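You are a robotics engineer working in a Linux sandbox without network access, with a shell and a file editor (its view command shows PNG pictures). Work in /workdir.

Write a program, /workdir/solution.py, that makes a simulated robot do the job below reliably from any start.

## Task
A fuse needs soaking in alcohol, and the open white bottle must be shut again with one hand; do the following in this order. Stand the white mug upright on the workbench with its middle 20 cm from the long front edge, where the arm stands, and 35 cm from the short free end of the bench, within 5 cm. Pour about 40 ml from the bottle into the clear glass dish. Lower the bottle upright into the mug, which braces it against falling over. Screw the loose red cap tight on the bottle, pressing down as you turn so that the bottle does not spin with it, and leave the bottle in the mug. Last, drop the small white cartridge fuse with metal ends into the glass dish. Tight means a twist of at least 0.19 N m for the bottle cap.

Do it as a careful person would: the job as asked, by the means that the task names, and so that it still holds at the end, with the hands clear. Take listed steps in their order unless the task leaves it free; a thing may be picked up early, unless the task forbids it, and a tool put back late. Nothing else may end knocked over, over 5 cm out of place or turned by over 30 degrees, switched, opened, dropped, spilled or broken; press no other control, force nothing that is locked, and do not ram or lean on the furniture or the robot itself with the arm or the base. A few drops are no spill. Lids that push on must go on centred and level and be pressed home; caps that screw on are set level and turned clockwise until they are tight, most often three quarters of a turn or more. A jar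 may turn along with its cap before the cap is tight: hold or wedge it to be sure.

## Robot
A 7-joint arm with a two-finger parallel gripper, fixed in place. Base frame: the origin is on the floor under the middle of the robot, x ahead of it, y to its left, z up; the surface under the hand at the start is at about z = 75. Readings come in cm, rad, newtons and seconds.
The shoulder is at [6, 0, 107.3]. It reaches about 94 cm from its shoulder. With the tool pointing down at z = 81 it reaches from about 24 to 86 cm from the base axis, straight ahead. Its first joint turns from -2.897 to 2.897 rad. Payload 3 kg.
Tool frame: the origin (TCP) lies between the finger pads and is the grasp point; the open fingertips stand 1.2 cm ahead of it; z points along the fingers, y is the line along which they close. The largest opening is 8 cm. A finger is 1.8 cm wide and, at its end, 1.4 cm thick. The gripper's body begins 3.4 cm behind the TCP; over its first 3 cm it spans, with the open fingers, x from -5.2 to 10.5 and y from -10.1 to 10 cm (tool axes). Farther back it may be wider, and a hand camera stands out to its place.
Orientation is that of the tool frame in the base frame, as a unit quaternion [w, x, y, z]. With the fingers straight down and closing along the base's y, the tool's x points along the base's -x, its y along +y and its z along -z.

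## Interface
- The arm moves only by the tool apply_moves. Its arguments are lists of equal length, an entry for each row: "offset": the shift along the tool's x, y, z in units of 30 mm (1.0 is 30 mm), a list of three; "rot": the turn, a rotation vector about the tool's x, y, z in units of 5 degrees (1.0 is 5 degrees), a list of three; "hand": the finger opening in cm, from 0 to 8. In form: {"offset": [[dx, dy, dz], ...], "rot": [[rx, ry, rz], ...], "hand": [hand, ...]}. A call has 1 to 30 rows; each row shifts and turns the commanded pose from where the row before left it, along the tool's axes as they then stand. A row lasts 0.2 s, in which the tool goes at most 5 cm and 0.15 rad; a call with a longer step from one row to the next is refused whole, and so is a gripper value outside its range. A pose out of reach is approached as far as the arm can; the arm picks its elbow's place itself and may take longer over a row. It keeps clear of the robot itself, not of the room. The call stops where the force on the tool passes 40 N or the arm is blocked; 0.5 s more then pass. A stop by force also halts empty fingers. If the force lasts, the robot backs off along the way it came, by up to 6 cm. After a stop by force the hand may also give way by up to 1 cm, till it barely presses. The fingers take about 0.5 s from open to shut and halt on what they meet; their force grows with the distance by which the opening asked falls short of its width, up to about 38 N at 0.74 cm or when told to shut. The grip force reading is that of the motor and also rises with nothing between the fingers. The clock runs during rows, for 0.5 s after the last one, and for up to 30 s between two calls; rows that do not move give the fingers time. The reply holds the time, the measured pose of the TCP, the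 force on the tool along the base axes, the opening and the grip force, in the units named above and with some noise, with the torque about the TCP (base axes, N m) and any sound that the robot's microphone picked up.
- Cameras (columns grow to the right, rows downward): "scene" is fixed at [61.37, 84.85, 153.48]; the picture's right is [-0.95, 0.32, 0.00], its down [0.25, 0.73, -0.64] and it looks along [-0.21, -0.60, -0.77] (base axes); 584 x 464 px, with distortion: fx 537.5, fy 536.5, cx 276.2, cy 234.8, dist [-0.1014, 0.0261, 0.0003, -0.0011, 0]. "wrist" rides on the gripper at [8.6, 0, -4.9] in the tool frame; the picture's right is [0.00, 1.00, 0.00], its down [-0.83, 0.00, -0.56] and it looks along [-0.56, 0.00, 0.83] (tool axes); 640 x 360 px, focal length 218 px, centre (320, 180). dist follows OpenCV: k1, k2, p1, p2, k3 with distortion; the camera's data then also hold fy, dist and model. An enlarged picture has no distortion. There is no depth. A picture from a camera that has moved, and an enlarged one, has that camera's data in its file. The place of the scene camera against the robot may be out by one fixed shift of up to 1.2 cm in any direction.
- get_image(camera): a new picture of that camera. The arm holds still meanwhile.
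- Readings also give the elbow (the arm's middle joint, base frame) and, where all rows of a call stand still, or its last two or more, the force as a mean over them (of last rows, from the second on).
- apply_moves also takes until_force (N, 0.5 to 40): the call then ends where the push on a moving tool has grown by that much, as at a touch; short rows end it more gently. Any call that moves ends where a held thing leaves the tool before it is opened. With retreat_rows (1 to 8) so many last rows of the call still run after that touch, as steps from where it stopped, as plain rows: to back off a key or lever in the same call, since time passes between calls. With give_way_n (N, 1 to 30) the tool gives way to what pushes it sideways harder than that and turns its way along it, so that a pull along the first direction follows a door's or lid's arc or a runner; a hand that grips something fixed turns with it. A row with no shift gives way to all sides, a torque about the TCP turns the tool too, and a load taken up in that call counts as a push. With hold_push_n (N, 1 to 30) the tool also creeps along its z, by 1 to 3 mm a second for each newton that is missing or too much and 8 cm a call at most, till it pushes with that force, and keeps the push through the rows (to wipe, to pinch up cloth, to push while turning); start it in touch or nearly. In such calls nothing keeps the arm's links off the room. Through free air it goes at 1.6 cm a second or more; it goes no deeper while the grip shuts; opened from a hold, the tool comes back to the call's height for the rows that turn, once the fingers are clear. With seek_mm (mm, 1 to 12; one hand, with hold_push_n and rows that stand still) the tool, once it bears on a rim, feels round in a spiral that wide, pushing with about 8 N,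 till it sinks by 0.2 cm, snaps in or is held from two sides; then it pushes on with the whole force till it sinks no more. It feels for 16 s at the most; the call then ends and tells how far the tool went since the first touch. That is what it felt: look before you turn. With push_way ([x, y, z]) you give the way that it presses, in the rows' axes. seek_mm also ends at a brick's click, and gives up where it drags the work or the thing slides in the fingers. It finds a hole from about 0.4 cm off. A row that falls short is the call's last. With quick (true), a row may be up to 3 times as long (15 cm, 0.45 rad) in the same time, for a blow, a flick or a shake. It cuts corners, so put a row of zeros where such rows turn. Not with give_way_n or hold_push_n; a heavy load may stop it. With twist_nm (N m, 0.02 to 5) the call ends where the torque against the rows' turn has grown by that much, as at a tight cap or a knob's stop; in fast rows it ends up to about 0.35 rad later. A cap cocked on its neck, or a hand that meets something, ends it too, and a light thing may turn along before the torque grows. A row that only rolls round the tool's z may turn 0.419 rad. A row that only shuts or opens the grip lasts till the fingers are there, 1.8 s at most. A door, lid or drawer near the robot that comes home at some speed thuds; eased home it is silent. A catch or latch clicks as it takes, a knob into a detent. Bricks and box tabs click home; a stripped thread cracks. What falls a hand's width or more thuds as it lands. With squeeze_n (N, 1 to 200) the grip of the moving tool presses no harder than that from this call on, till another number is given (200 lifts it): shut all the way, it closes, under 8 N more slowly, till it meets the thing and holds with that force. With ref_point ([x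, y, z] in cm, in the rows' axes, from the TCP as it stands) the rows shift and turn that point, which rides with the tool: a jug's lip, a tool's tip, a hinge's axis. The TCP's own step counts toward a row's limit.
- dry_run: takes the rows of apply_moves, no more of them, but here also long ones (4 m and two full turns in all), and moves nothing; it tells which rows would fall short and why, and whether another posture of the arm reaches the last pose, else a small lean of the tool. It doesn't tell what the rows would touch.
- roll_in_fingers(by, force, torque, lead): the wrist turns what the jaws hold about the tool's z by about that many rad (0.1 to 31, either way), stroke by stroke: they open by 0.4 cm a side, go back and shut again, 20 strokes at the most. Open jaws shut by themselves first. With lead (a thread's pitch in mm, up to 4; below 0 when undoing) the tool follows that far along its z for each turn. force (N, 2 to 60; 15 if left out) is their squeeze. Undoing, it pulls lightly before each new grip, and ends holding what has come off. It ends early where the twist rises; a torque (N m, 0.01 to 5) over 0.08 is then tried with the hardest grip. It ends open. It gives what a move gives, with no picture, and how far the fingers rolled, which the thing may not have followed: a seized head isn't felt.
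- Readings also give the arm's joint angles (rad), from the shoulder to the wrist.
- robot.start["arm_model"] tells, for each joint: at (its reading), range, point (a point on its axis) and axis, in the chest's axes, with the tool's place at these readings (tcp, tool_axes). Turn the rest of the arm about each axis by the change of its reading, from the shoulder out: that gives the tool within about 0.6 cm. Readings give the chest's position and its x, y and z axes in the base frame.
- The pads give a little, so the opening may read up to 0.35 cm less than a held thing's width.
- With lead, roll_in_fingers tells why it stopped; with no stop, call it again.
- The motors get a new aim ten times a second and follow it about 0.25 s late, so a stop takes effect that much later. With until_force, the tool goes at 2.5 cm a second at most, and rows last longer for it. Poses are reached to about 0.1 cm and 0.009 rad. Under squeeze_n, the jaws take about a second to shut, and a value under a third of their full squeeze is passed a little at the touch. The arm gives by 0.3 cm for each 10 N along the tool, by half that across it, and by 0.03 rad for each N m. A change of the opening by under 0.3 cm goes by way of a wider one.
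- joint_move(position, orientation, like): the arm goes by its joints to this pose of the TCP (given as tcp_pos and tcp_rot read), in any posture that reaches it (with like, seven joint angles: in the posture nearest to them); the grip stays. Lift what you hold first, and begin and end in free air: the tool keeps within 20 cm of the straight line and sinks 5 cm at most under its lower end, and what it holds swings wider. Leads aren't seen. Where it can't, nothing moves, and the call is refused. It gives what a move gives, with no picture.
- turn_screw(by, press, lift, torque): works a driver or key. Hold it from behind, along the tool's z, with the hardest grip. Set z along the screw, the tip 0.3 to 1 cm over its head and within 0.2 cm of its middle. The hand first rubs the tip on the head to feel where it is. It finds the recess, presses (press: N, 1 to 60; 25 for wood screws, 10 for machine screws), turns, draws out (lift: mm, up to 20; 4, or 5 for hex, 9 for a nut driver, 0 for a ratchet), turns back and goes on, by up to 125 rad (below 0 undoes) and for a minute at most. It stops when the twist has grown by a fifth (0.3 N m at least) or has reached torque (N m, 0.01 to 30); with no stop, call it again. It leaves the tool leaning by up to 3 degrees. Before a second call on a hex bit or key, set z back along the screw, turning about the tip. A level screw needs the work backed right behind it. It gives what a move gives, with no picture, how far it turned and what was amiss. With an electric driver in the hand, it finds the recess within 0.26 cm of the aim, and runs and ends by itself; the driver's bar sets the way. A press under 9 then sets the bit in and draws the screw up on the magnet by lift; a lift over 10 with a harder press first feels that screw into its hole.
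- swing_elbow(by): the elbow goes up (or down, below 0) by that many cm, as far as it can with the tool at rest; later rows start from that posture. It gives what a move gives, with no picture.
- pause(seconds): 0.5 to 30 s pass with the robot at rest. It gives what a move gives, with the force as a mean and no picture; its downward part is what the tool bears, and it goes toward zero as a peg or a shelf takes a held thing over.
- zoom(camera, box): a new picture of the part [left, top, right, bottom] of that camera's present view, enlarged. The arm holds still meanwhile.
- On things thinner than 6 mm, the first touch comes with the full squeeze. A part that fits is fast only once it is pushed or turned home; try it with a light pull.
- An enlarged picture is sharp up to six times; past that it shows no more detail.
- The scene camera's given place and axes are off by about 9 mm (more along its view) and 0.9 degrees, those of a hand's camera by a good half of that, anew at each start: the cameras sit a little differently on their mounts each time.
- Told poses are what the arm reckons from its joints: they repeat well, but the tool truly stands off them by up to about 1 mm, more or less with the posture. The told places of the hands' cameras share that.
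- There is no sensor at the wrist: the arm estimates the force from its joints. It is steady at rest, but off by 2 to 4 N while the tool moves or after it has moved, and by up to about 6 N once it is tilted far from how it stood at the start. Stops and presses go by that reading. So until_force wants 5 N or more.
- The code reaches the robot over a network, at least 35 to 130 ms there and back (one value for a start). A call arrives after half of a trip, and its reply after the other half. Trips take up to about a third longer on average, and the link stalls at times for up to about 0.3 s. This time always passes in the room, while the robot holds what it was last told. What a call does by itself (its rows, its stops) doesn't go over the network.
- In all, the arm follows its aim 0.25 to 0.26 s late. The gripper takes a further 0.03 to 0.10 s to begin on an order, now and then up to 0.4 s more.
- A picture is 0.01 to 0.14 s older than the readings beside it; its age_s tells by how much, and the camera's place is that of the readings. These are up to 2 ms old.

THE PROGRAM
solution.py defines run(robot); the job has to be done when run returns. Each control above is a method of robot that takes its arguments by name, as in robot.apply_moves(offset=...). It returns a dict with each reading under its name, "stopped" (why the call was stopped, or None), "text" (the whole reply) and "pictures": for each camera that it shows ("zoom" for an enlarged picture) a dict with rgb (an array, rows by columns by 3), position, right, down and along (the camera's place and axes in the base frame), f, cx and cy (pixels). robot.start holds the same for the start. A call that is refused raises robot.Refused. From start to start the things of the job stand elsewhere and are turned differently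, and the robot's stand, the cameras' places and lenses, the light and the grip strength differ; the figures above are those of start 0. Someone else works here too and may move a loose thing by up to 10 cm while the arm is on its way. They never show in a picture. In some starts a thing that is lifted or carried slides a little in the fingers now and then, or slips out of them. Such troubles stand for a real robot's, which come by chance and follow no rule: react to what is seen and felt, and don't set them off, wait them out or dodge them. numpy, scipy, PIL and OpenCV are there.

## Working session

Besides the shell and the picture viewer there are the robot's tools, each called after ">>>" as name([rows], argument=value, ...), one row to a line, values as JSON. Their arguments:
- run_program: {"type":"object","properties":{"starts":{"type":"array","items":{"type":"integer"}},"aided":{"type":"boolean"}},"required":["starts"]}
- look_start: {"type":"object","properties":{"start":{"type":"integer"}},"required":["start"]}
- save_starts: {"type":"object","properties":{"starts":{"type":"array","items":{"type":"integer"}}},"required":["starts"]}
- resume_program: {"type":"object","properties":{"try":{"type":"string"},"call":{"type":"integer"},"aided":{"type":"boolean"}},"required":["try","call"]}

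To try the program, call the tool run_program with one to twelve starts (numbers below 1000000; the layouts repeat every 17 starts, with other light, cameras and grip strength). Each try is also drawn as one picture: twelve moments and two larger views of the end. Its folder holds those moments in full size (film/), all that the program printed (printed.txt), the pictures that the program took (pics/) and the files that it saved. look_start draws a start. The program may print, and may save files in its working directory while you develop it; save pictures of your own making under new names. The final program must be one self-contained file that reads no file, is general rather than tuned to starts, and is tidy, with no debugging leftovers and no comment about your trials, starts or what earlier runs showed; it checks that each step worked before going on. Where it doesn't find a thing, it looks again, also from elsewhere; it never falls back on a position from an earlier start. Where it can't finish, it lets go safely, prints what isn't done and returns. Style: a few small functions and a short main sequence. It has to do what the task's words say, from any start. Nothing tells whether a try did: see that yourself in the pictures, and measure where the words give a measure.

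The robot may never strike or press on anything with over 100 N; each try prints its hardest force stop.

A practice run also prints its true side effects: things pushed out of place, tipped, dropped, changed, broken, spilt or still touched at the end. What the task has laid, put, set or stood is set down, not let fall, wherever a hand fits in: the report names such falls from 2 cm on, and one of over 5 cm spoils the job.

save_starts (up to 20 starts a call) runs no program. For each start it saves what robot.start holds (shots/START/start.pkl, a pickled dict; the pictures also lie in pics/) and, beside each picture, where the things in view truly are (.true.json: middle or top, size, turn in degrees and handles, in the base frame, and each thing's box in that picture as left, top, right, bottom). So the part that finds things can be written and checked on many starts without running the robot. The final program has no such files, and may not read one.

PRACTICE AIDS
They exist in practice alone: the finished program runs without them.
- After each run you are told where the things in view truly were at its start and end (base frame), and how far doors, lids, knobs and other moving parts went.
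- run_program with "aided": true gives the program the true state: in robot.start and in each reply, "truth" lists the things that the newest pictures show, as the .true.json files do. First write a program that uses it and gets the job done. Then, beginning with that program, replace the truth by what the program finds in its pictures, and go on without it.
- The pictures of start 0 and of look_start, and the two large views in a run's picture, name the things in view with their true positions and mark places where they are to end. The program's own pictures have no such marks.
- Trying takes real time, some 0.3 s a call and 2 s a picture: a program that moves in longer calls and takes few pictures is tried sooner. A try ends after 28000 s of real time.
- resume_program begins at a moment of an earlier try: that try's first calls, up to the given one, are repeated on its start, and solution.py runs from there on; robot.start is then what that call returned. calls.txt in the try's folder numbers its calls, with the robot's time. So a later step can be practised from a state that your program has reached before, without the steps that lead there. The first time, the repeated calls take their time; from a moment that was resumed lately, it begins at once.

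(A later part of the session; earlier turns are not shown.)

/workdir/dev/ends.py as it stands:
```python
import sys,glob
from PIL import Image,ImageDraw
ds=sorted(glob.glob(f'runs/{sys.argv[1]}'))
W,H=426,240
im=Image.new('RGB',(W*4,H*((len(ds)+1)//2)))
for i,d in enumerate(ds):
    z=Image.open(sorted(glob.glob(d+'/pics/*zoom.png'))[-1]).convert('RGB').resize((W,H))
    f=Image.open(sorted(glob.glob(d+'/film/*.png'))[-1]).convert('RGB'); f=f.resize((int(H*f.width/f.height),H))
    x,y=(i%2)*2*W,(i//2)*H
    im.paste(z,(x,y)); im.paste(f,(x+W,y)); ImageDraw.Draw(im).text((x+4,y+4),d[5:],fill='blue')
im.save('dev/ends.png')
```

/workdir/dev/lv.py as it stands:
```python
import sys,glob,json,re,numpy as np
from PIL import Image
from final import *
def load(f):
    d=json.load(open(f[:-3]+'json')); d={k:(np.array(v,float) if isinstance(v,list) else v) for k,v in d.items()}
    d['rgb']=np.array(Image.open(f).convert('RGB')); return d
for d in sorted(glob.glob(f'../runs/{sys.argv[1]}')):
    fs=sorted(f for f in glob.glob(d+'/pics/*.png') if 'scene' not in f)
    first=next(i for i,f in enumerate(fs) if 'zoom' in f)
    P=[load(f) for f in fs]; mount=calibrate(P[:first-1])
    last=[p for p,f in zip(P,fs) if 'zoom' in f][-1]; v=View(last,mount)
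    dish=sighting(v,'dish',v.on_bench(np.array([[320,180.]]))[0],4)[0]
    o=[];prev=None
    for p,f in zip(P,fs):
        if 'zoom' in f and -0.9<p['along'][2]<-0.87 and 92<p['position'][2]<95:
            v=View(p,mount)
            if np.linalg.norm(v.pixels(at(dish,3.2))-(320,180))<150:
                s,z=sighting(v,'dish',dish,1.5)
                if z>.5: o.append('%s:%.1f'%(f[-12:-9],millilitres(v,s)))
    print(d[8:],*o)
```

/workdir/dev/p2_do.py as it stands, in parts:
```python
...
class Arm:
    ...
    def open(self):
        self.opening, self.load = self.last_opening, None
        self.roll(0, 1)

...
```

View /workdir/dev/st133.png

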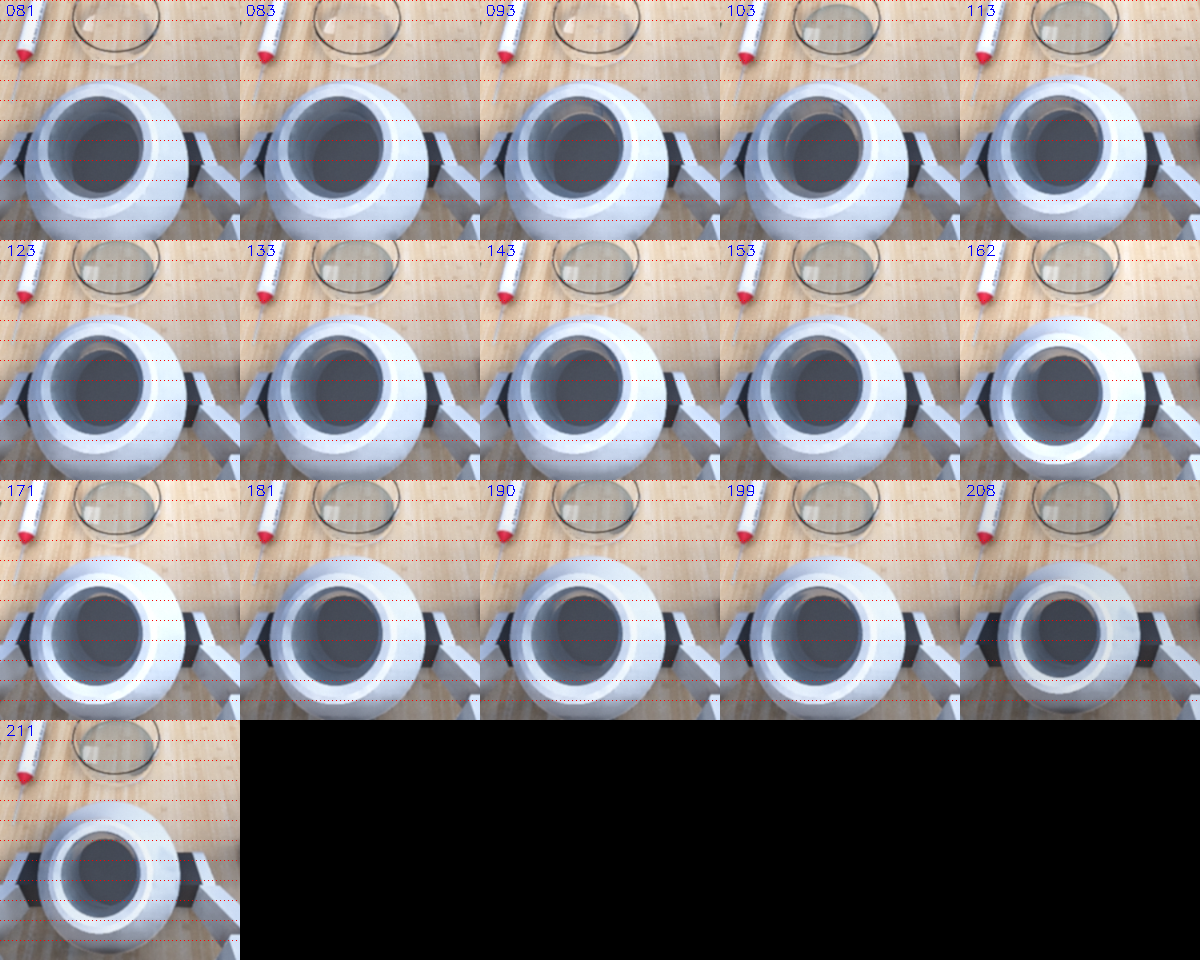

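```bash
cd /workdir/dev; export OMP_NUM_THREADS=1 OPENBLAS_NUM_THREADS=1; nproc; cat > slides.py <<'E'
import sys,glob,json,numpy as np,cv2
from PIL import Image
from multiprocessing import Pool
def flow(a,b,box):
    x0,y0,x1,y1=box
    t=a[y0:y1,x0:x1]; best=None
    for s in np.arange(.7,1.16,.02):
        ts=cv2.resize(t,None,fx=s,fy=s,interpolation=cv2.INTER_AREA)
        r=cv2.matchTemplate(b[120:360,180:460],ts,cv2.TM_CCOEFF_NORMED); _,m,_,l=cv2.minMaxLoc(r)
        c=(180+l[0]+ts.shape[1]/2-(x0+x1)/2,120+l[1]+ts.shape[0]/2-(y0+y1)/2)
        if best is None or m>best[0]: best=(m,s,*c)
    return best
def one(d):
    out=[];prev=None;n=0
    for f in sorted(glob.glob(d+'/pics/*wrist.png')):
        j=json.load(open(f[:-3]+'json'))
        if -0.9<j['along'][2]<-0.87 and 92.5<j['position'][2]<95:
            im=np.array(Image.open(f).convert('L'))
            k=int(f.split('/')[-1][:3])
            if prev is not None and k-prev[0]<=11:
                n+=1
                m,s,dx,dy=flow(prev[1],im,(245,208,365,330))
                if abs(s-1)>.025 or abs(dy)>2: out.append('%d>%d s%.2f dx%.0f dy%.0f (%.2f)'%(prev[0],k,s,dx,dy,m))
            prev=(k,im)
    return d[8:],n,out
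ds=[d for d in sorted(glob.glob('../runs/0[1-3]*'))]
with Pool(4) as p:
    R=p.map(one,ds)
print(sum(1 for r in R if r[1]>=3),'pours')
for d,n,o in R:
    if o: print(d,n,o)
E
python3 slides.py
```

```text
1
93 pours
010_start12 1 ['111>120 s0.70 dx96 dy32 (0.47)']
010_start2 1 ['91>101 s0.70 dx111 dy10 (0.76)']
013_start1 2 ['45>49 s0.88 dx2 dy24 (0.53)', '110>120 s0.70 dx103 dy36 (0.56)']
013_start13 2 ['45>49 s0.90 dx19 dy-39 (0.57)', '109>119 s0.70 dx40 dy48 (0.71)']
013_start14 2 ['44>48 s1.10 dx8 dy-25 (0.64)', '108>118 s0.70 dx113 dy8 (0.70)']
013_start3 2 ['44>48 s0.78 dx6 dy24 (0.69)', '109>119 s0.70 dx9 dy-48 (0.34)']
013_start4 2 ['70>73 s0.82 dx0 dy18 (0.63)', '134>145 s0.70 dx-77 dy-106 (0.68)']
013_start5 1 ['53>57 s0.72 dx32 dy-38 (0.74)']
013_start6 2 ['69>73 s0.94 dx2 dy-30 (0.71)', '132>143 s0.70 dx98 dy22 (0.47)']
013_start7 1 ['69>72 s0.72 dx1 dy18 (0.70)']
013_start8 2 ['56>60 s1.10 dx1 dy-23 (0.77)', '120>130 s0.70 dx100 dy22 (0.67)']
013_start9 2 ['44>48 s0.70 dx0 dy16 (0.61)', '108>118 s0.70 dx113 dy16 (0.66)']
014_start0 14 ['65>68 s1.04 dx0 dy-10 (0.68)', '68>78 s0.72 dx34 dy-51 (0.69)', '102>105 s0.94 dx-2 dy-12 (0.67)', '105>115 s0.72 dx32 dy-50 (0.70)', '157>160 s1.04 dx-2 dy-8 (0.66)', '160>169 s0.70 dx38 dy-56 (0.69)']
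014_start13 20 ['141>145 s1.14 dx4 dy-12 (0.61)', '145>154 s0.90 dx39 dy-39 (0.75)', '176>179 s1.04 dx20 dy-10 (0.64)', '179>188 s0.90 dx39 dy-41 (0.79)', '228>231 s1.10 dx23 dy-9 (0.62)', '231>241 s0.90 dx39 dy-38 (0.76)', '261>265 s1.04 dx20 dy-10 (0.61)', '265>274 s0.70 dx34 dy-34 (0.76)', '294>298 s1.04 dx24 dy-8 (0.63)', '298>307 s0.72 dx42 dy-30 (0.75)', '327>330 s1.14 dx20 dy-10 (0.61)', '330>340 s0.90 dx40 dy-42 (0.76)']
016_start1 5 ['60>63 s1.04 dx2 dy-42 (0.53)']
016_start10 7 ['88>91 s0.70 dx11 dy-30 (0.67)', '91>100 s0.70 dx3 dy-44 (0.76)', '122>132 s0.98 dx0 dy-4 (0.99)', '132>142 s0.98 dx0 dy-5 (0.99)']
016_start11 7 ['85>88 s0.94 dx-6 dy-12 (0.70)', '88>97 s0.70 dx25 dy-48 (0.75)']
016_start13 7 ['62>65 s1.04 dx22 dy-12 (0.64)', '65>74 s0.82 dx42 dy-45 (0.80)']
016_start15 7 ['70>73 s0.70 dx-28 dy2 (0.57)', '73>83 s0.70 dx22 dy-50 (0.77)']
016_start5 5 ['62>65 s0.76 dx32 dy-20 (0.79)', '87>97 s0.98 dx1 dy-6 (0.96)']
020_start15 7 ['83>86 s0.72 dx-27 dy-1 (0.58)', '86>95 s0.70 dx23 dy-50 (0.74)']
020_start16 16 ['91>94 s0.70 dx-6 dy40 (0.61)', '94>103 s0.70 dx15 dy-28 (0.77)', '115>125 s0.96 dx0 dy-6 (0.99)', '135>145 s0.96 dx0 dy18 (0.95)', '155>164 s0.98 dx0 dy18 (0.98)', '183>186 s0.76 dx14 dy-16 (0.63)', '186>194 s0.70 dx-51 dy-42 (0.71)', '214>217 s0.76 dx14 dy-16 (0.61)', '243>246 s0.98 dx15 dy-9 (0.62)', '246>254 s0.70 dx15 dy-24 (0.76)']
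020_start2 10 ['84>87 s0.70 dx-19 dy12 (0.61)', '87>96 s0.70 dx-36 dy-50 (0.72)', '120>123 s0.80 dx24 dy-20 (0.60)', '123>132 s0.70 dx37 dy-32 (0.79)', '144>154 s1.00 dx1 dy-3 (0.97)', '154>164 s1.00 dx0 dy3 (0.97)']
020_start4 7 ['90>93 s1.14 dx-8 dy-10 (0.56)', '93>102 s0.70 dx-9 dy-66 (0.60)', '104>114 s0.98 dx0 dy-7 (0.99)']
020_start6 6 ['107>111 s0.70 dx9 dy24 (0.75)', '111>122 s0.70 dx22 dy-60 (0.72)']
020_start8 7 ['68>71 s1.04 dx-4 dy-8 (0.79)', '71>80 s0.70 dx-7 dy-42 (0.74)']
021_start12 7 ['87>90 s0.70 dx12 dy-34 (0.63)', '90>99 s0.70 dx13 dy-48 (0.68)']
021_start14 7 ['63>66 s1.14 dx6 dy-10 (0.64)', '66>75 s0.72 dx44 dy-40 (0.63)']
021_start16 7 ['115>118 s0.98 dx19 dy-3 (0.75)', '118>127 s0.70 dx17 dy-28 (0.80)', '129>139 s0.98 dx1 dy-4 (0.99)']
021_start3 7 ['64>67 s0.72 dx7 dy33 (0.53)', '67>76 s0.72 dx-8 dy-52 (0.64)']
021_start6 5 ['85>88 s1.14 dx4 dy-10 (0.82)']
021_start9 5 ['88>91 s0.70 dx18 dy28 (0.56)']
022_start23 5 ['87>90 s0.70 dx10 dy28 (0.68)']
022_start24 10 ['87>98 s0.78 dx7 dy-62 (0.54)', '124>135 s0.70 dx14 dy-52 (0.55)']
022_start33 6 ['88>91 s0.98 dx-4 dy-27 (0.49)']
022_start34 6 ['65>68 s1.04 dx8 dy-4 (0.70)', '96>99 s0.98 dx8 dy-7 (0.71)', '142>152 s0.98 dx0 dy-5 (0.99)']
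022_start35 5 ['65>68 s0.78 dx9 dy-24 (0.52)']
022_start38 5 ['110>113 s0.94 dx-2 dy-14 (0.66)']
022_start6 5 ['117>120 s0.70 dx8 dy22 (0.77)']
022_start7 14 ['87>90 s0.72 dx31 dy-25 (0.71)', '90>98 s0.70 dx8 dy-58 (0.78)', '113>123 s0.88 dx2 dy-4 (0.98)', '142>145 s0.72 dx31 dy-24 (0.70)', '145>153 s0.70 dx9 dy-52 (0.77)']
023_start41 16 ['114>117 s0.72 dx35 dy-10 (0.58)', '117>125 s0.70 dx15 dy-30 (0.73)', '139>149 s0.84 dx2 dy-11 (0.96)', '169>173 s0.72 dx34 dy-9 (0.62)', '173>180 s0.70 dx20 dy-30 (0.78)']
023_start42 9 ['67>70 s0.86 dx16 dy-16 (0.73)', '70>78 s0.70 dx-10 dy-36 (0.76)', '82>92 s1.00 dx-3 dy3 (0.99)']
023_start43 5 ['76>79 s0.70 dx-15 dy14 (0.55)', '102>112 s1.00 dx0 dy-3 (0.98)']
023_start44 9 ['92>95 s0.74 dx10 dy-31 (0.64)', '95>103 s0.70 dx-16 dy-52 (0.78)']
023_start45 5 ['108>111 s0.92 dx-4 dy-10 (0.81)']
023_start46 9 ['88>91 s0.70 dx1 dy38 (0.63)', '91>99 s0.70 dx3 dy-32 (0.79)']
023_start47 40 ['66>69 s1.08 dx2 dy-10 (0.64)', '69>77 s0.70 dx42 dy-16 (0.66)', '108>111 s1.04 dx4 dy-10 (0.63)', '111>119 s0.70 dx45 dy-14 (0.69)', '147>151 s0.98 dx16 dy-14 (0.63)', '151>158 s0.70 dx30 dy-34 (0.69)', '187>190 s0.98 dx15 dy-15 (0.64)', '190>197 s0.70 dx30 dy-36 (0.65)', '225>228 s1.04 dx16 dy-12 (0.64)', '228>236 s0.70 dx46 dy-14 (0.66)', '263>266 s1.04 dx6 dy-12 (0.64)', '266>273 s0.70 dx31 dy-28 (0.66)', '301>304 s0.96 dx16 dy-14 (0.64)', '304>311 s0.70 dx42 dy-14 (0.67)', '338>341 s0.96 dx16 dy-14 (0.63)', '341>348 s0.70 dx31 dy-28 (0.66)']
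023_start48 11 ['66>69 s1.04 dx2 dy-14 (0.72)', '69>77 s0.70 dx20 dy42 (0.61)', '93>96 s1.04 dx2 dy-18 (0.68)', '96>104 s0.70 dx11 dy-62 (0.63)']
023_start49 8 ['68>71 s0.70 dx-26 dy8 (0.73)', '116>120 s1.14 dx-2 dy-2 (0.75)', '132>142 s0.92 dx1 dy-6 (0.97)']
023_start50 6 ['95>98 s0.86 dx16 dy-26 (0.66)', '151>160 s0.96 dx-0 dy-10 (0.99)']
025_start41 9 ['114>117 s0.70 dx34 dy-12 (0.60)', '117>125 s0.70 dx16 dy-34 (0.72)']
025_start47 9 ['64>67 s0.96 dx18 dy-14 (0.65)', '67>75 s0.70 dx40 dy-16 (0.67)']
025_start51 5 ['66>69 s1.04 dx-2 dy-10 (0.69)']
025_start53 21 ['64>67 s0.70 dx20 dy26 (0.62)', '67>75 s0.70 dx12 dy-26 (0.55)', '92>95 s0.74 dx16 dy25 (0.64)', '95>103 s0.70 dx13 dy-30 (0.54)', '119>122 s0.74 dx16 dy25 (0.66)', '122>130 s0.72 dx24 dy-57 (0.63)', '134>144 s0.96 dx2 dy-6 (0.99)', '144>154 s1.00 dx0 dy12 (0.95)', '154>164 s0.98 dx1 dy25 (0.86)', '184>187 s1.14 dx4 dy-8 (0.68)', '187>195 s0.70 dx28 dy-54 (0.75)']
025_start54 10 ['64>67 s0.70 dx-16 dy26 (0.58)', '67>75 s0.70 dx45 dy-42 (0.58)']
025_start55 6 ['91>94 s1.04 dx-4 dy-4 (0.62)']
025_start57 5 ['158>168 s0.96 dx0 dy-10 (0.99)']
025_start60 11 ['76>79 s0.70 dx-31 dy-0 (0.64)', '92>102 s0.86 dx2 dy-8 (0.97)', '102>112 s1.02 dx-1 dy7 (0.97)', '112>122 s0.98 dx0 dy11 (0.94)', '122>132 s0.98 dx0 dy9 (0.98)', '153>156 s0.76 dx-24 dy18 (0.58)', '177>180 s0.76 dx-22 dy16 (0.58)', '192>201 s0.98 dx3 dy-3 (0.99)']
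025_start61 9 ['91>94 s0.80 dx18 dy-31 (0.76)', '94>102 s0.70 dx2 dy-64 (0.78)']
025_start63 9 ['115>118 s1.04 dx-2 dy-14 (0.69)', '118>126 s0.70 dx9 dy-64 (0.78)', '126>128 s0.92 dx2 dy2 (0.90)', '140>150 s0.98 dx1 dy-3 (0.99)', '160>170 s0.90 dx2 dy-6 (0.98)']
026_start102 5 ['68>71 s1.12 dx3 dy-0 (0.80)']
026_start103 5 ['84>87 s0.70 dx-4 dy28 (0.59)', '130>140 s0.90 dx2 dy2 (0.98)']
026_start104 9 ['72>75 s1.12 dx5 dy14 (0.76)', '75>83 s0.72 dx53 dy1 (0.84)']
026_start105 9 ['67>70 s0.80 dx8 dy27 (0.61)', '70>78 s0.70 dx26 dy-72 (0.50)']
026_start106 5 ['110>113 s1.10 dx-11 dy-9 (0.59)']
026_start107 6 ['71>74 s0.70 dx-28 dy8 (0.68)']
026_start108 5 ['91>94 s0.70 dx9 dy28 (0.71)']
026_start109 9 ['91>94 s0.72 dx23 dy-16 (0.72)', '94>102 s0.70 dx-6 dy-38 (0.80)']
026_start110 9 ['70>73 s0.72 dx-4 dy-26 (0.62)', '73>81 s0.70 dx22 dy-62 (0.64)']
027_start111 5 ['77>80 s0.70 dx22 dy38 (0.50)', '103>113 s1.00 dx0 dy-3 (0.98)']
027_start112 6 ['95>98 s1.14 dx4 dy-14 (0.70)']
027_start113 6 ['91>94 s1.08 dx-4 dy-13 (0.72)']
027_start114 9 ['91>94 s1.04 dx-2 dy-24 (0.62)', '94>102 s0.70 dx-1 dy-62 (0.57)']
027_start115 9 ['67>70 s1.14 dx-8 dy-36 (0.74)', '70>78 s0.70 dx7 dy-58 (0.72)']
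027_start116 9 ['69>72 s1.08 dx2 dy-14 (0.71)', '72>80 s0.70 dx57 dy-50 (0.74)']
027_start117 6 ['70>73 s0.76 dx26 dy-28 (0.70)']
027_start118 5 ['114>117 s1.08 dx1 dy-39 (0.70)', '130>140 s0.96 dx0 dy2 (0.99)', '140>150 s0.98 dx1 dy-8 (0.99)']
027_start119 6 ['68>71 s1.14 dx2 dy-12 (0.64)']
027_start120 5 ['67>70 s0.76 dx18 dy-24 (0.54)']
027_start121 9 ['67>70 s1.14 dx0 dy-8 (0.68)', '70>78 s0.70 dx20 dy-48 (0.74)']
027_start122 9 ['84>87 s0.70 dx-49 dy-106 (0.55)', '87>95 s0.70 dx33 dy-28 (0.46)']
031_start123 6 ['91>94 s1.10 dx-2 dy0 (0.67)']
031_start125 9 ['120>123 s1.04 dx10 dy-34 (0.64)', '123>131 s0.70 dx8 dy-40 (0.78)']
031_start126 9 ['90>93 s1.04 dx2 dy-46 (0.52)', '93>101 s0.70 dx30 dy-60 (0.65)']
031_start127 9 ['83>86 s0.94 dx-6 dy-14 (0.71)', '86>94 s0.70 dx16 dy-54 (0.74)']
031_start128 6 ['98>101 s0.94 dx18 dy-10 (0.65)']
031_start129 9 ['94>97 s0.74 dx8 dy-27 (0.63)', '97>105 s0.70 dx-3 dy-42 (0.78)']
031_start130 5 ['109>112 s0.98 dx-10 dy-12 (0.75)']
031_start131 23 ['91>94 s1.08 dx9 dy-12 (0.70)', '94>102 s0.70 dx-2 dy-48 (0.78)', '107>117 s0.98 dx-1 dy7 (0.98)', '117>127 s0.88 dx2 dy20 (0.97)', '150>153 s1.14 dx4 dy-10 (0.71)', '153>160 s0.70 dx4 dy-52 (0.79)', '160>163 s0.70 dx6 dy34 (0.76)', '181>184 s1.08 dx2 dy-10 (0.78)', '184>191 s0.72 dx11 dy-49 (0.80)', '205>214 s0.98 dx0 dy-8 (0.98)', '224>233 s1.02 dx0 dy9 (0.97)', '242>251 s0.88 dx2 dy2 (0.97)']
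031_start132 9 ['67>70 s1.14 dx8 dy-24 (0.80)', '70>78 s0.70 dx0 dy-64 (0.66)']
037_start128 6 ['79>82 s0.94 dx18 dy-16 (0.64)']
037_start47 9 ['66>69 s0.98 dx14 dy-15 (0.64)', '69>77 s0.70 dx44 dy-18 (0.70)']
037_start55 5 ['90>93 s1.12 dx0 dy0 (0.72)']
037_start57 9 ['92>95 s0.98 dx3 dy-7 (0.71)', '95>103 s0.78 dx-47 dy-66 (0.85)']
037_start8 9 ['69>72 s1.04 dx4 dy-14 (0.77)', '72>80 s0.70 dx-4 dy-42 (0.72)']
038_start133 18 ['67>70 s1.10 dx-1 dy-10 (0.75)', '70>78 s0.70 dx-3 dy-40 (0.68)', '153>162 s0.98 dx1 dy11 (0.98)', '199>208 s0.86 dx2 dy-0 (0.99)']
038_start134 6 ['69>72 s0.72 dx-34 dy5 (0.70)']
038_start135 5 ['89>92 s1.08 dx7 dy-40 (0.65)']
038_start136 5 ['68>71 s1.08 dx16 dy-11 (0.73)', '94>104 s1.02 dx0 dy11 (0.95)']
038_start137 5 ['66>69 s0.84 dx34 dy-29 (0.51)']
038_start138 9 ['67>70 s1.10 dx2 dy-3 (0.72)', '70>78 s0.70 dx30 dy-48 (0.78)']
038_start139 9 ['67>70 s0.72 dx6 dy32 (0.54)', '70>78 s1.04 dx-10 dy-52 (0.61)']
038_start140 5 ['113>116 s1.14 dx8 dy-14 (0.73)']
038_start141 5 ['102>105 s0.70 dx-35 dy8 (0.72)', '118>128 s0.88 dx2 dy-4 (0.98)', '148>158 s1.04 dx-0 dy16 (0.97)']
```

>>> run_program(starts=[142,143,144,145,146,147,148,149])

```text
start 142: the program ran to its end; ended at 399 s after 264 calls; force stops 0; side effects: none; picture: runs/039_start142/film.png
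truly, at the start (base frame, cm): mug middle [54.6, -19.4, 79.7], turned 93.0 degrees; workbench top top [89.0, -25.0, 75.0], turned -180.0 degrees; alcohol bottle middle [64.8, 15.2, 80.9], turned 27.0 degrees; glass dish middle [70.3, -7.8, 76.6], turned -7.0 degrees; cartridge fuse middle [57.0, 12.0, 75.3], turned 180.0 degrees
truly, at the end (base frame, cm): mug middle [67.6, 27.9, 79.7], turned 90.0 degrees; workbench top top [89.0, -25.0, 75.0], turned -180.0 degrees; alcohol bottle middle [67.6, 26.0, 81.6], turned 65.0 degrees; glass dish middle [70.3, -7.8, 76.6], turned -7.0 degrees; solder wire dispenser middle [78.6, -12.7, 75.8], turned 2.0 degrees; sensor board middle [87.0, -13.0, 75.6], turned -96.0 degrees; controller board middle [87.0, 0.0, 75.8], turned -83.0 degrees; bottle cap middle [67.6, 26.0, 87.1], turned -81.0 degrees; soldering iron middle [97.8, -23.9, 79.4], turned -90.0 degrees; extractor rotor middle [102.8, -12.0, 81.5], turned to 0.0 degrees (shut 0.0, open 360.0); fume extractor middle [103.5, -12.0, 82.4], turned -90.0 degrees; soldering iron cord middle [87.1, -33.8, 75.7]; antistatic brush middle [97.2, 11.0, 75.6], turned -172.0 degrees; cross screwdriver middle [89.0, 18.5, 76.5], turned -175.0 degrees; soldering iron stand middle [100.5, -24.0, 77.9], turned 180.0 degrees
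truly, parts that move: fume extractor switch turns from -12 (shut) to 12 (open) degrees: -12 at the start, -12 to -12 on the way, -12 at the end; extractor rotor turns from 0 (shut) to 360 (open) degrees: 0 at the start, 0 to 0 on the way, 0 at the end
The dish holds about 42 ml.
All done.

start 143: the program ran to its end; ended at 417 s after 304 calls; force stops 0; side effects: none; picture: runs/039_start143/film.png
truly, at the start (base frame, cm): mug middle [58.9, 19.9, 79.7], turned -79.0 degrees; workbench top top [77.1, 41.7, 75.0], turned -135.0 degrees; alcohol bottle middle [38.4, 49.6, 80.9], turned 175.0 degrees; glass dish middle [49.0, 39.5, 76.6], turned -14.0 degrees; cartridge fuse middle [28.3, 45.3, 75.3], turned -135.0 degrees; bottle cap middle [40.3, 33.2, 75.7], turned -135.0 degrees
truly, at the end (base frame, cm): mug middle [25.3, 62.9, 79.7], turned -81.0 degrees; alcohol bottle middle [24.8, 64.7, 81.6], turned 70.0 degrees; glass dish middle [49.0, 39.5, 76.6], turned -14.0 degrees; solder wire dispenser middle [61.0, 43.0, 75.8], turned 47.0 degrees; controller board middle [58.0, 58.0, 75.8], turned -38.0 degrees; sensor board middle [67.2, 48.8, 75.6], turned -51.0 degrees; bottle cap middle [24.8, 64.7, 87.1], turned -37.0 degrees; soldering iron middle [82.5, 48.7, 79.4], turned -45.0 degrees; extractor rotor middle [77.6, 60.7, 81.5], turned to 0.0 degrees (shut 0.0, open 360.0); fume extractor middle [78.1, 61.2, 82.4], turned -45.0 degrees; cross screwdriver middle [46.3, 72.5, 76.5], turned -130.0 degrees; antistatic brush middle [57.4, 73.0, 75.6], turned -127.0 degrees; soldering iron cord middle [82.0, 34.2, 75.7]; soldering iron stand middle [84.5, 50.6, 77.9], turned -135.0 degrees
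truly, parts that move: fume extractor switch turns from -12 (shut) to 12 (open) degrees: -12 at the start, -12 to -12 on the way, -12 at the end; extractor rotor turns from 0 (shut) to 360 (open) degrees: 0 at the start, 0 to 0 on the way, 0 at the end; temperature knob turns from 0 (shut) to 240 (open) degrees: 0 at the start, 0 to 0 on the way, 0 at the end
pour: the bottle slid in the fingers
The dish holds about 41 ml.
drop_fuse: the fuse has been moved
All done.

start 144: the program ran to its end; ended at 346 s after 246 calls; force stops 0; side effects: none; picture: runs/039_start144/film.png
truly, at the start (base frame, cm): mug middle [58.4, 19.7, 79.7], turned -121.0 degrees; workbench top top [80.6, 45.3, 75.0], turned -135.0 degrees; alcohol bottle middle [43.8, 48.4, 80.9], turned 175.0 degrees; glass dish middle [55.7, 43.4, 76.6], turned 55.0 degrees; cartridge fuse middle [31.8, 48.8, 75.3], turned -135.0 degrees; bottle cap middle [43.8, 36.8, 75.7], turned -135.0 degrees
truly, at the end (base frame, cm): mug middle [28.2, 66.1, 79.7], turned -123.0 degrees; workbench top top [80.6, 45.3, 75.0], turned -135.0 degrees; alcohol bottle middle [29.3, 67.1, 81.6], turned 74.0 degrees; glass dish middle [55.7, 43.4, 76.6], turned 54.0 degrees; solder wire dispenser middle [64.6, 46.5, 75.8], turned 47.0 degrees; sensor board middle [70.7, 52.3, 75.6], turned -51.0 degrees; controller board middle [61.5, 61.5, 75.8], turned -38.0 degrees; fume extractor switch middle [82.5, 59.4, 88.3], turned to -12.0 degrees (shut -12.0, open 12.0); soldering iron middle [86.0, 52.2, 79.4], turned -45.0 degrees; extractor rotor middle [81.2, 64.2, 81.5], turned to 0.0 degrees (shut 0.0, open 360.0); fume extractor middle [81.7, 64.7, 82.4], turned -45.0 degrees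; bottle cap middle [29.3, 67.1, 87.1], turned -40.0 degrees; soldering iron cord middle [85.5, 37.7, 75.7]; antistatic brush middle [60.9, 76.5, 75.6], turned -127.0 degrees; cross screwdriver middle [49.9, 76.0, 76.5], turned -130.0 degrees; soldering iron stand middle [88.0, 54.1, 77.9], turned -135.0 degrees
truly, parts that move: fume extractor switch turns from -12 (shut) to 12 (open) degrees: -12 at the start, -12 to -12 on the way, -12 at the end; extractor rotor turns from 0 (shut) to 360 (open) degrees: 0 at the start, 0 to 0 on the way, 0 at the end
The dish holds about 38 ml.
All done.

start 145: the program ran to its end; ended at 383 s after 254 calls; force stops 0; side effects: none; picture: runs/039_start145/film.png
truly, at the start (base frame, cm): mug middle [72.7, 22.2, 79.7], turned 131.0 degrees; workbench top top [87.7, 38.2, 75.0], turned -135.0 degrees; alcohol bottle middle [58.5, 48.7, 80.9], turned 82.0 degrees; glass dish middle [46.7, 37.9, 76.6], turned 124.0 degrees; cartridge fuse middle [38.9, 41.7, 75.3], turned -135.0 degrees
truly, at the end (base frame, cm): mug middle [35.6, 60.0, 79.7], turned 128.0 degrees; workbench top top [87.7, 38.2, 75.0], turned -135.0 degrees; alcohol bottle middle [36.4, 58.4, 81.6], turned -23.0 degrees; glass dish middle [46.7, 37.9, 76.6], turned 124.0 degrees; bottle cap middle [36.4, 58.4, 87.1], turned -66.0 degrees; solder wire dispenser middle [71.6, 39.5, 75.8], turned 47.0 degrees; controller board middle [68.6, 54.5, 75.8], turned -38.0 degrees; sensor board middle [77.8, 45.3, 75.6], turned -51.0 degrees; cross screwdriver middle [56.9, 69.0, 76.5], turned -130.0 degrees; antistatic brush middle [68.0, 69.5, 75.6], turned -127.0 degrees
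truly, parts that move: fume extractor switch turns from -12 (shut) to 12 (open) degrees: -12 at the start, -12 to -12 on the way, -12 at the end; extractor rotor turns from 0 (shut) to 360 (open) degrees: 0 at the start, 0 to 0 on the way, 0 at the end
The dish holds about 42 ml.
All done.

start 146: the program ran to its end; ended at 376 s after 266 calls; force stops 0; side effects: none; picture: runs/039_start146/film.png
truly, at the start (base frame, cm): mug middle [65.2, 23.9, 79.7], turned 20.0 degrees; workbench top top [87.7, 45.3, 75.0], turned -135.0 degrees; alcohol bottle middle [55.9, 59.0, 80.9], turned -20.0 degrees; glass dish middle [60.2, 46.5, 76.6], turned -116.0 degrees; cartridge fuse middle [38.9, 48.8, 75.3], turned -135.0 degrees; bottle cap middle [50.9, 36.8, 75.7], turned -135.0 degrees
truly, at the end (base frame, cm): mug middle [36.1, 67.1, 79.7], turned 20.0 degrees; alcohol bottle middle [34.0, 66.4, 81.6], turned -119.0 degrees; glass dish middle [60.2, 46.5, 76.6], turned -116.0 degrees; solder wire dispenser middle [71.6, 46.5, 75.8], turned 47.0 degrees; controller board middle [68.6, 61.5, 75.8], turned -38.0 degrees; sensor board middle [77.8, 52.3, 75.6], turned -51.0 degrees; bottle cap middle [34.0, 66.4, 87.1], turned -35.0 degrees; extractor rotor middle [88.2, 64.2, 81.5], turned to 0.0 degrees (shut 0.0, open 360.0); fume extractor middle [88.7, 64.7, 82.4], turned -45.0 degrees; cross screwdriver middle [56.9, 76.0, 76.5], turned -130.0 degrees; antistatic brush middle [68.0, 76.5, 75.6], turned -127.0 degrees
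truly, parts that move: fume extractor switch turns from -12 (shut) to 12 (open) degrees: -12 at the start, -12 to -12 on the way, -12 at the end; extractor rotor turns from 0 (shut) to 360 (open) degrees: 0 at the start, 0 to 0 on the way, 0 at the end
The dish holds about 43 ml.
All done.

start 147: the program ran to its end; ended at 414 s after 280 calls; force stops 0; side effects: none; picture: runs/039_start147/film.png
truly, at the start (base frame, cm): mug middle [58.2, 22.0, 79.7], turned 39.0 degrees; workbench top top [80.6, 45.3, 75.0], turned -135.0 degrees; alcohol bottle middle [36.9, 52.3, 80.9], turned 121.0 degrees; glass dish middle [53.4, 33.7, 76.6], turned 14.0 degrees; cartridge fuse middle [31.8, 48.8, 75.3], turned -135.0 degrees; bottle cap middle [43.8, 36.8, 75.7], turned -135.0 degrees
truly, at the end (base frame, cm): mug middle [29.1, 68.5, 79.7], turned 39.0 degrees; workbench top top [80.6, 45.3, 75.0], turned -135.0 degrees; alcohol bottle middle [27.3, 67.5, 81.6], turned 21.0 degrees; glass dish middle [53.4, 33.7, 76.6], turned 14.0 degrees; solder wire dispenser middle [64.6, 46.5, 75.8], turned 47.0 degrees; sensor board middle [70.7, 52.3, 75.6], turned -51.0 degrees; controller board middle [61.5, 61.5, 75.8], turned -38.0 degrees; soldering iron cord middle [85.5, 37.7, 75.7]; soldering iron middle [86.0, 52.2, 79.4], turned -45.0 degrees; bottle cap middle [27.3, 67.5, 87.1], turned -9.0 degrees
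truly, parts that move: fume extractor switch turns from -12 (shut) to 12 (open) degrees: -12 at the start, -12 to -12 on the way, -12 at the end; extractor rotor turns from 0 (shut) to 360 (open) degrees: 0 at the start, 0 to 0 on the way, 0 at the end
place_mug: the mug has been moved
The dish holds about 41 ml.
All done.

start 148: the program ran to its end; ended at 403 s after 264 calls; force stops 0; side effects: none; picture: runs/039_start148/film.png
truly, at the start (base frame, cm): mug middle [70.3, 25.7, 79.7], turned -47.0 degrees; workbench top top [87.7, 45.3, 75.0], turned -135.0 degrees; alcohol bottle middle [44.7, 60.3, 80.9], turned 174.0 degrees; glass dish middle [63.7, 41.1, 76.6], turned -102.0 degrees; cartridge fuse middle [38.9, 48.8, 75.3], turned -135.0 degrees
truly, at the end (base frame, cm): mug middle [35.7, 65.7, 79.7], turned -46.0 degrees; workbench top top [87.7, 45.3, 75.0], turned -135.0 degrees; alcohol bottle middle [34.6, 66.9, 81.6], turned 74.0 degrees; glass dish middle [63.7, 41.1, 76.6], turned -102.0 degrees; solder wire dispenser middle [71.6, 46.6, 75.8], turned 47.0 degrees; sensor board middle [77.8, 52.3, 75.6], turned -51.0 degrees; controller board middle [68.6, 61.5, 75.8], turned -38.0 degrees; fume extractor switch middle [89.5, 59.4, 88.3], turned to -12.0 degrees (shut -12.0, open 12.0); soldering iron middle [93.1, 52.2, 79.4], turned -45.0 degrees; soldering iron cord middle [92.6, 37.7, 75.7]; extractor rotor middle [88.2, 64.2, 81.5], turned to 0.0 degrees (shut 0.0, open 360.0); fume extractor middle [88.7, 64.7, 82.4], turned -45.0 degrees; bottle cap middle [34.6, 66.9, 87.1], turned -31.0 degrees; soldering iron stand middle [95.1, 54.1, 77.9], turned -135.0 degrees; antistatic brush middle [68.0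, 76.5, 75.6], turned -127.0 degrees; cross screwdriver middle [56.9, 76.0, 76.5], turned -130.0 degrees
truly, parts that move: fume extractor switch turns from -12 (shut) to 12 (open) degrees: -12 at the start, -12 to -12 on the way, -12 at the end; extractor rotor turns from 0 (shut) to 360 (open) degrees: 0 at the start, 0 to 0 on the way, 0 at the end; temperature knob turns from 0 (shut) to 240 (open) degrees: 0 at the start, 0 to 0 on the way, 0 at the end
The dish holds about 40 ml.
All done.

start 149: the program ran to its end; ended at 380 s after 250 calls; force stops 0; side effects: none; picture: runs/039_start149/film.png
truly, at the start (base frame, cm): mug middle [63.8, 27.6, 79.7], turned 106.0 degrees; workbench top top [84.1, 48.8, 75.0], turned -135.0 degrees; alcohol bottle middle [50.4, 50.4, 80.9], turned -26.0 degrees; glass dish middle [58.0, 43.8, 76.6], turned -135.0 degrees; cartridge fuse middle [35.4, 52.3, 75.3], turned -135.0 degrees
truly, at the end (base frame, cm): mug middle [32.5, 70.9, 79.7], turned 102.0 degrees; workbench top top [84.1, 48.8, 75.0], turned -135.0 degrees; alcohol bottle middle [32.9, 69.2, 81.6], turned -155.0 degrees; glass dish middle [58.0, 43.8, 76.6], turned -135.0 degrees; solder wire dispenser middle [68.1, 50.1, 75.8], turned 47.0 degrees; sensor board middle [74.2, 55.9, 75.6], turned -51.0 degrees; controller board middle [65.1, 65.1, 75.8], turned -38.0 degrees; fume extractor switch middle [86.0, 62.9, 88.3], turned to -12.0 degrees (shut -12.0, open 12.0); bottle cap middle [32.9, 69.2, 87.1], turned -66.0 degrees; soldering iron middle [89.6, 55.7, 79.4], turned -45.0 degrees; soldering iron cord middle [89.0, 41.2, 75.7]; extractor rotor middle [84.7, 67.7, 81.5], turned to 0.0 degrees (shut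 0.0, open 360.0); fume extractor middle [85.2, 68.2, 82.4], turned -45.0 degrees; antistatic brush middle [64.5, 80.1, 75.6], turned -127.0 degrees; soldering iron stand middle [91.6, 57.6, 77.9], turned -135.0 degrees; cross screwdriver middle [53.4, 79.5, 76.5], turned -130.0 degrees
truly, parts that move: fume extractor switch turns from -12 (shut) to 12 (open) degrees: -12 at the start, -12 to -12 on the way, -12 at the end; extractor rotor turns from 0 (shut) to 360 (open) degrees: 0 at the start, 0 to 0 on the way, 0 at the end
The dish holds about 37 ml.
All done.
```

```bash
cd /workdir; export OMP_NUM_THREADS=1 OPENBLAS_NUM_THREADS=1; python3 dev/ends.py '039*'; cd dev; python3 lv.py '039_start*'; cat probe_twist.py; tail -30 ../runs/039_start147/calls.txt | head -3
```

```text
039_start142 109:0.0 119:0.0 129:8.0 139:33.6 149:42.4
039_start143 091:0.0 120:0.0 136:0.0 146:0.0 156:12.4 166:30.9 175:40.6
039_start144 070:0.0 086:0.0 096:0.0 106:12.4 116:30.0 126:38.9
039_start145 095:0.0 105:0.0 115:10.6 125:34.5 135:42.4
039_start146 093:0.0 108:0.0 118:0.0 128:7.1 138:30.0 148:43.3
039_start147 127:0.0 137:0.0 147:6.2 157:34.5 166:41.5
039_start148 091:0.0 107:0.0 117:0.0 127:14.1 137:30.9 147:41.5
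039_start149 068:0.0 084:0.0 095:0.0 105:8.8 115:33.6 125:37.1


def run(robot):
    arm = Arm(robot)
    arm.opening = arm.last_opening = 5.2
    def truth():
        T = {t['name']: t for t in robot.get_image(camera='wrist')['truth']}
        return T
    arm.travel(at((28, 52), 34), 1.1, 0.17)
    T = truth(); cap = np.array(T['bottle cap']['centre'], float)
    print('cap', T['bottle cap']['centre'], 'tilt', T['bottle cap'].get('tilt'), 'bottle', T['alcohol bottle']['centre'])
    def rel(tag):
        T = truth()
        print(tag, 'cap', T.get('bottle cap', {}).get('yaw'), 'bottle', T.get('alcohol bottle', {}).get('yaw'))
    rel('before')
    yaw = bearing(cap) + 2.0
    arm.travel(at(cap, 23), yaw)
    def air():
        arm.move(at(cap, CAP_ON + CAP_GRIP + 2.5), yaw)
        o = []
        for _ in range(36):
            arm.roll(np.radians(4), 3); o.append(arm.twist)
        return np.array(o)
    a = air()
    arm.move(at(cap, CAP_ON + CAP_GRIP + 2.5), yaw)
    arm.move(at(cap, CAP_ON + CAP_GRIP - 0.25), yaw, step=0.7)
    t = []
    for part in range(3):
        t += press_and_turn(arm, 30, [4] * 12)[3:]
        arm.move(at(arm.pos, CAP_ON + CAP_GRIP - 0.25))
        rel('after part %d' % part)
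    t = np.array(t)
    print('air %.3f +- %.3f  on cap %.3f +- %.3f  twist %.3f' % (a.mean(), a.std() / 6, t.mean(), t.std() / 27 ** .5, t.mean() - a.mean()))
    back_off(arm)
    rel('end')
251 376.4 s apply_moves
252 377.3 s apply_moves
253 378.5 s apply_moves
```

View /workdir/dev/ends.png

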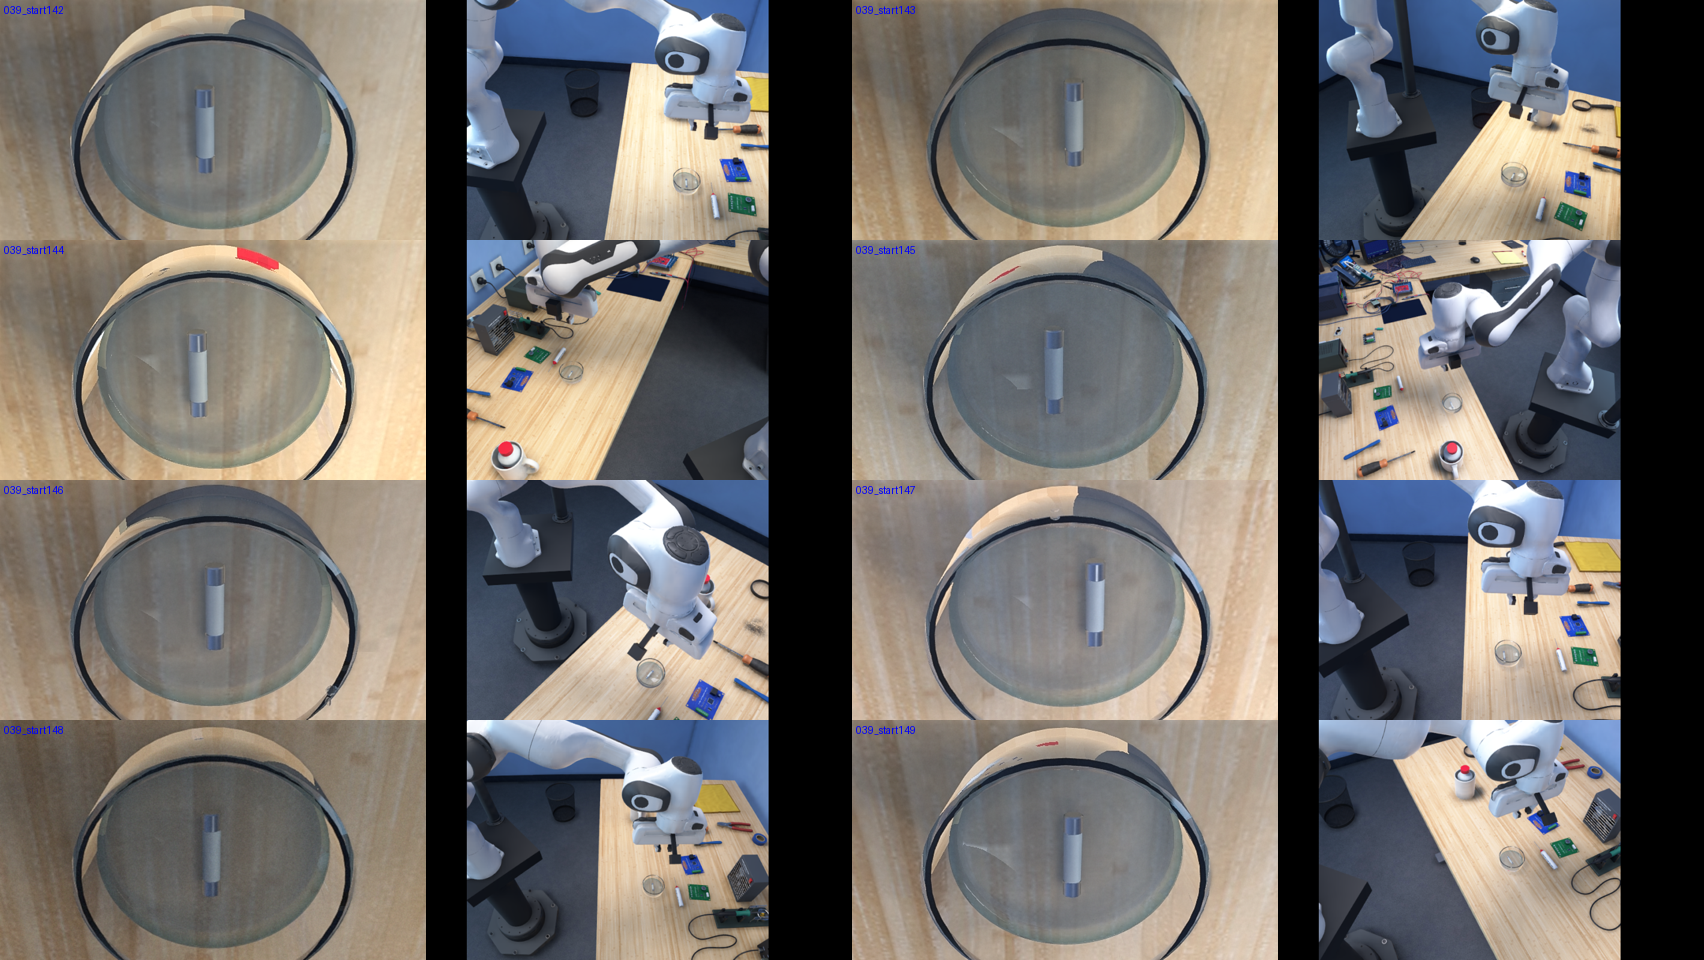

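View /workdir/runs/039_start143/film.png

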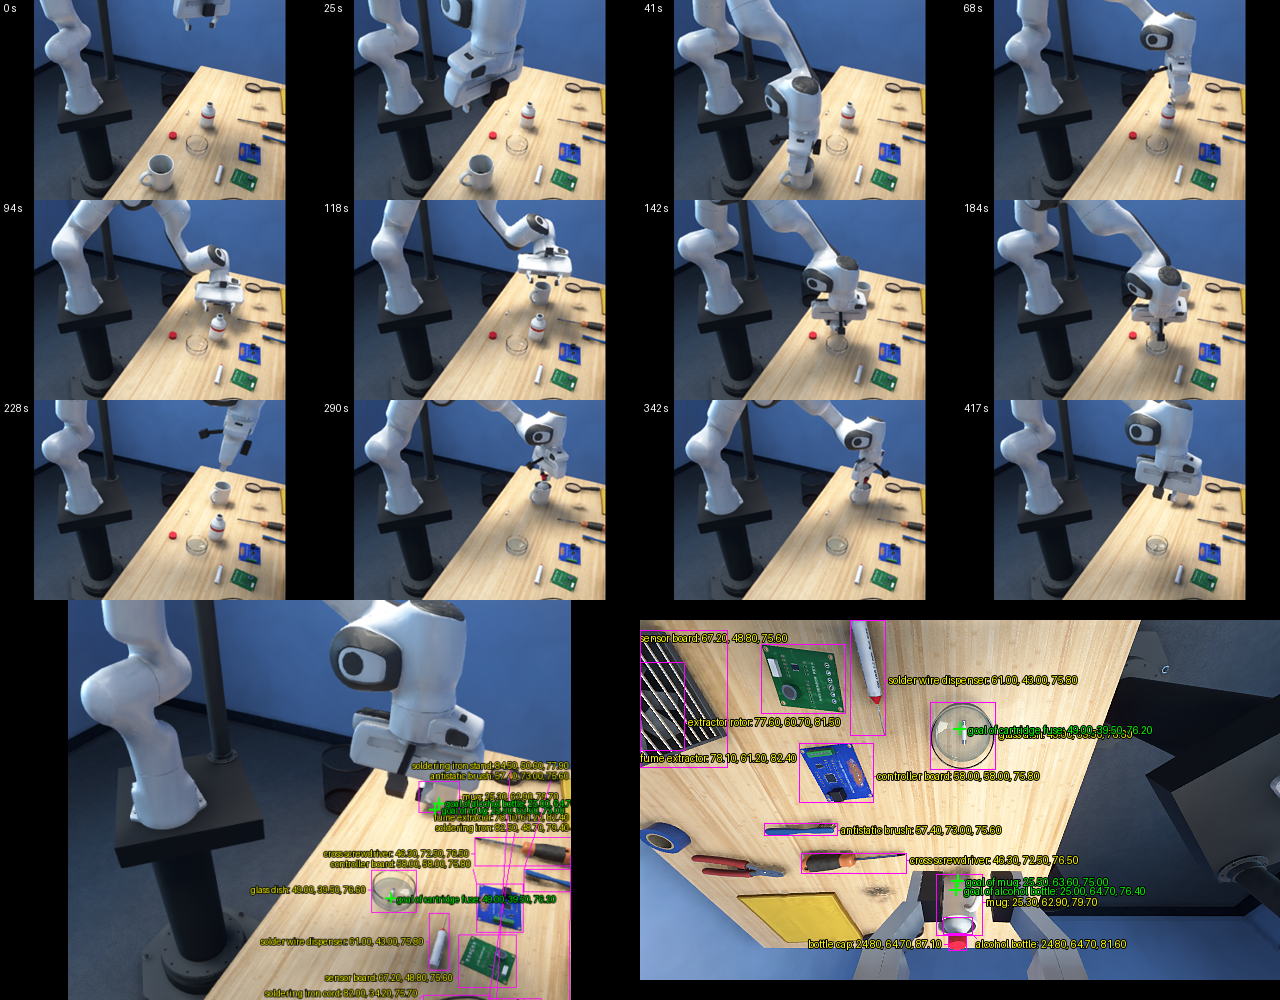

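```bash
cd /workdir; cat dev/final_038.py dev/probe_twist.py > solution.py; tail -1 runs/039_start149/calls.txt runs/039_start144/calls.txt 2>/dev/null || (tail -n1 runs/039_start149/calls.txt; tail -n1 runs/039_start144/calls.txt)
```

```text
250 380.1 s apply_moves
246 346.5 s apply_moves
```

>>> resume_program(try="039_start149", call=250, aided=true)

```text
start 149: the program ran to its end; ended at 508 s after 100 calls; force stops 0; side effects: none; picture: runs/040_start149/film.png
truly, at the start (base frame, cm): mug middle [63.8, 27.6, 79.7], turned 106.0 degrees; workbench top top [84.1, 48.8, 75.0], turned -135.0 degrees; alcohol bottle middle [50.4, 50.4, 80.9], turned -26.0 degrees; glass dish middle [58.0, 43.8, 76.6], turned -135.0 degrees; cartridge fuse middle [35.4, 52.3, 75.3], turned -135.0 degrees
truly, at the end (base frame, cm): mug middle [32.7, 71.0, 79.7], turned 96.0 degrees; workbench top top [84.1, 48.8, 75.0], turned -135.0 degrees; alcohol bottle middle [32.6, 68.9, 81.6], turned 62.0 degrees; glass dish middle [58.0, 43.8, 76.6], turned -135.0 degrees; bottle cap middle [32.6, 68.9, 87.1], turned 151.0 degrees; cross screwdriver middle [53.4, 79.5, 76.5], turned -130.0 degrees; magnifying glass middle [29.7, 100.4, 75.9], turned -115.0 degrees; antistatic brush middle [64.5, 80.1, 75.6], turned -127.0 degrees; controller board middle [65.1, 65.1, 75.8], turned -38.0 degrees
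truly, parts that move: fume extractor switch turns from -12 (shut) to 12 (open) degrees: -12 at the start, -12 to -12 on the way, -12 at the end; extractor rotor turns from 0 (shut) to 360 (open) degrees: 0 at the start, 0 to 0 on the way, 0 at the end
cap [32.9, 69.2, 87.1] tilt 0 bottle [32.9, 69.2, 81.6]
before cap -66.0 bottle -155.0
after part 0 cap -113.0 bottle 158.0
after part 1 cap -161.0 bottle 110.0
after part 2 cap 151.0 bottle 62.0
air 0.062 +- 0.012  on cap 0.233 +- 0.017  twist 0.170
end cap 151.0 bottle 62.0
```

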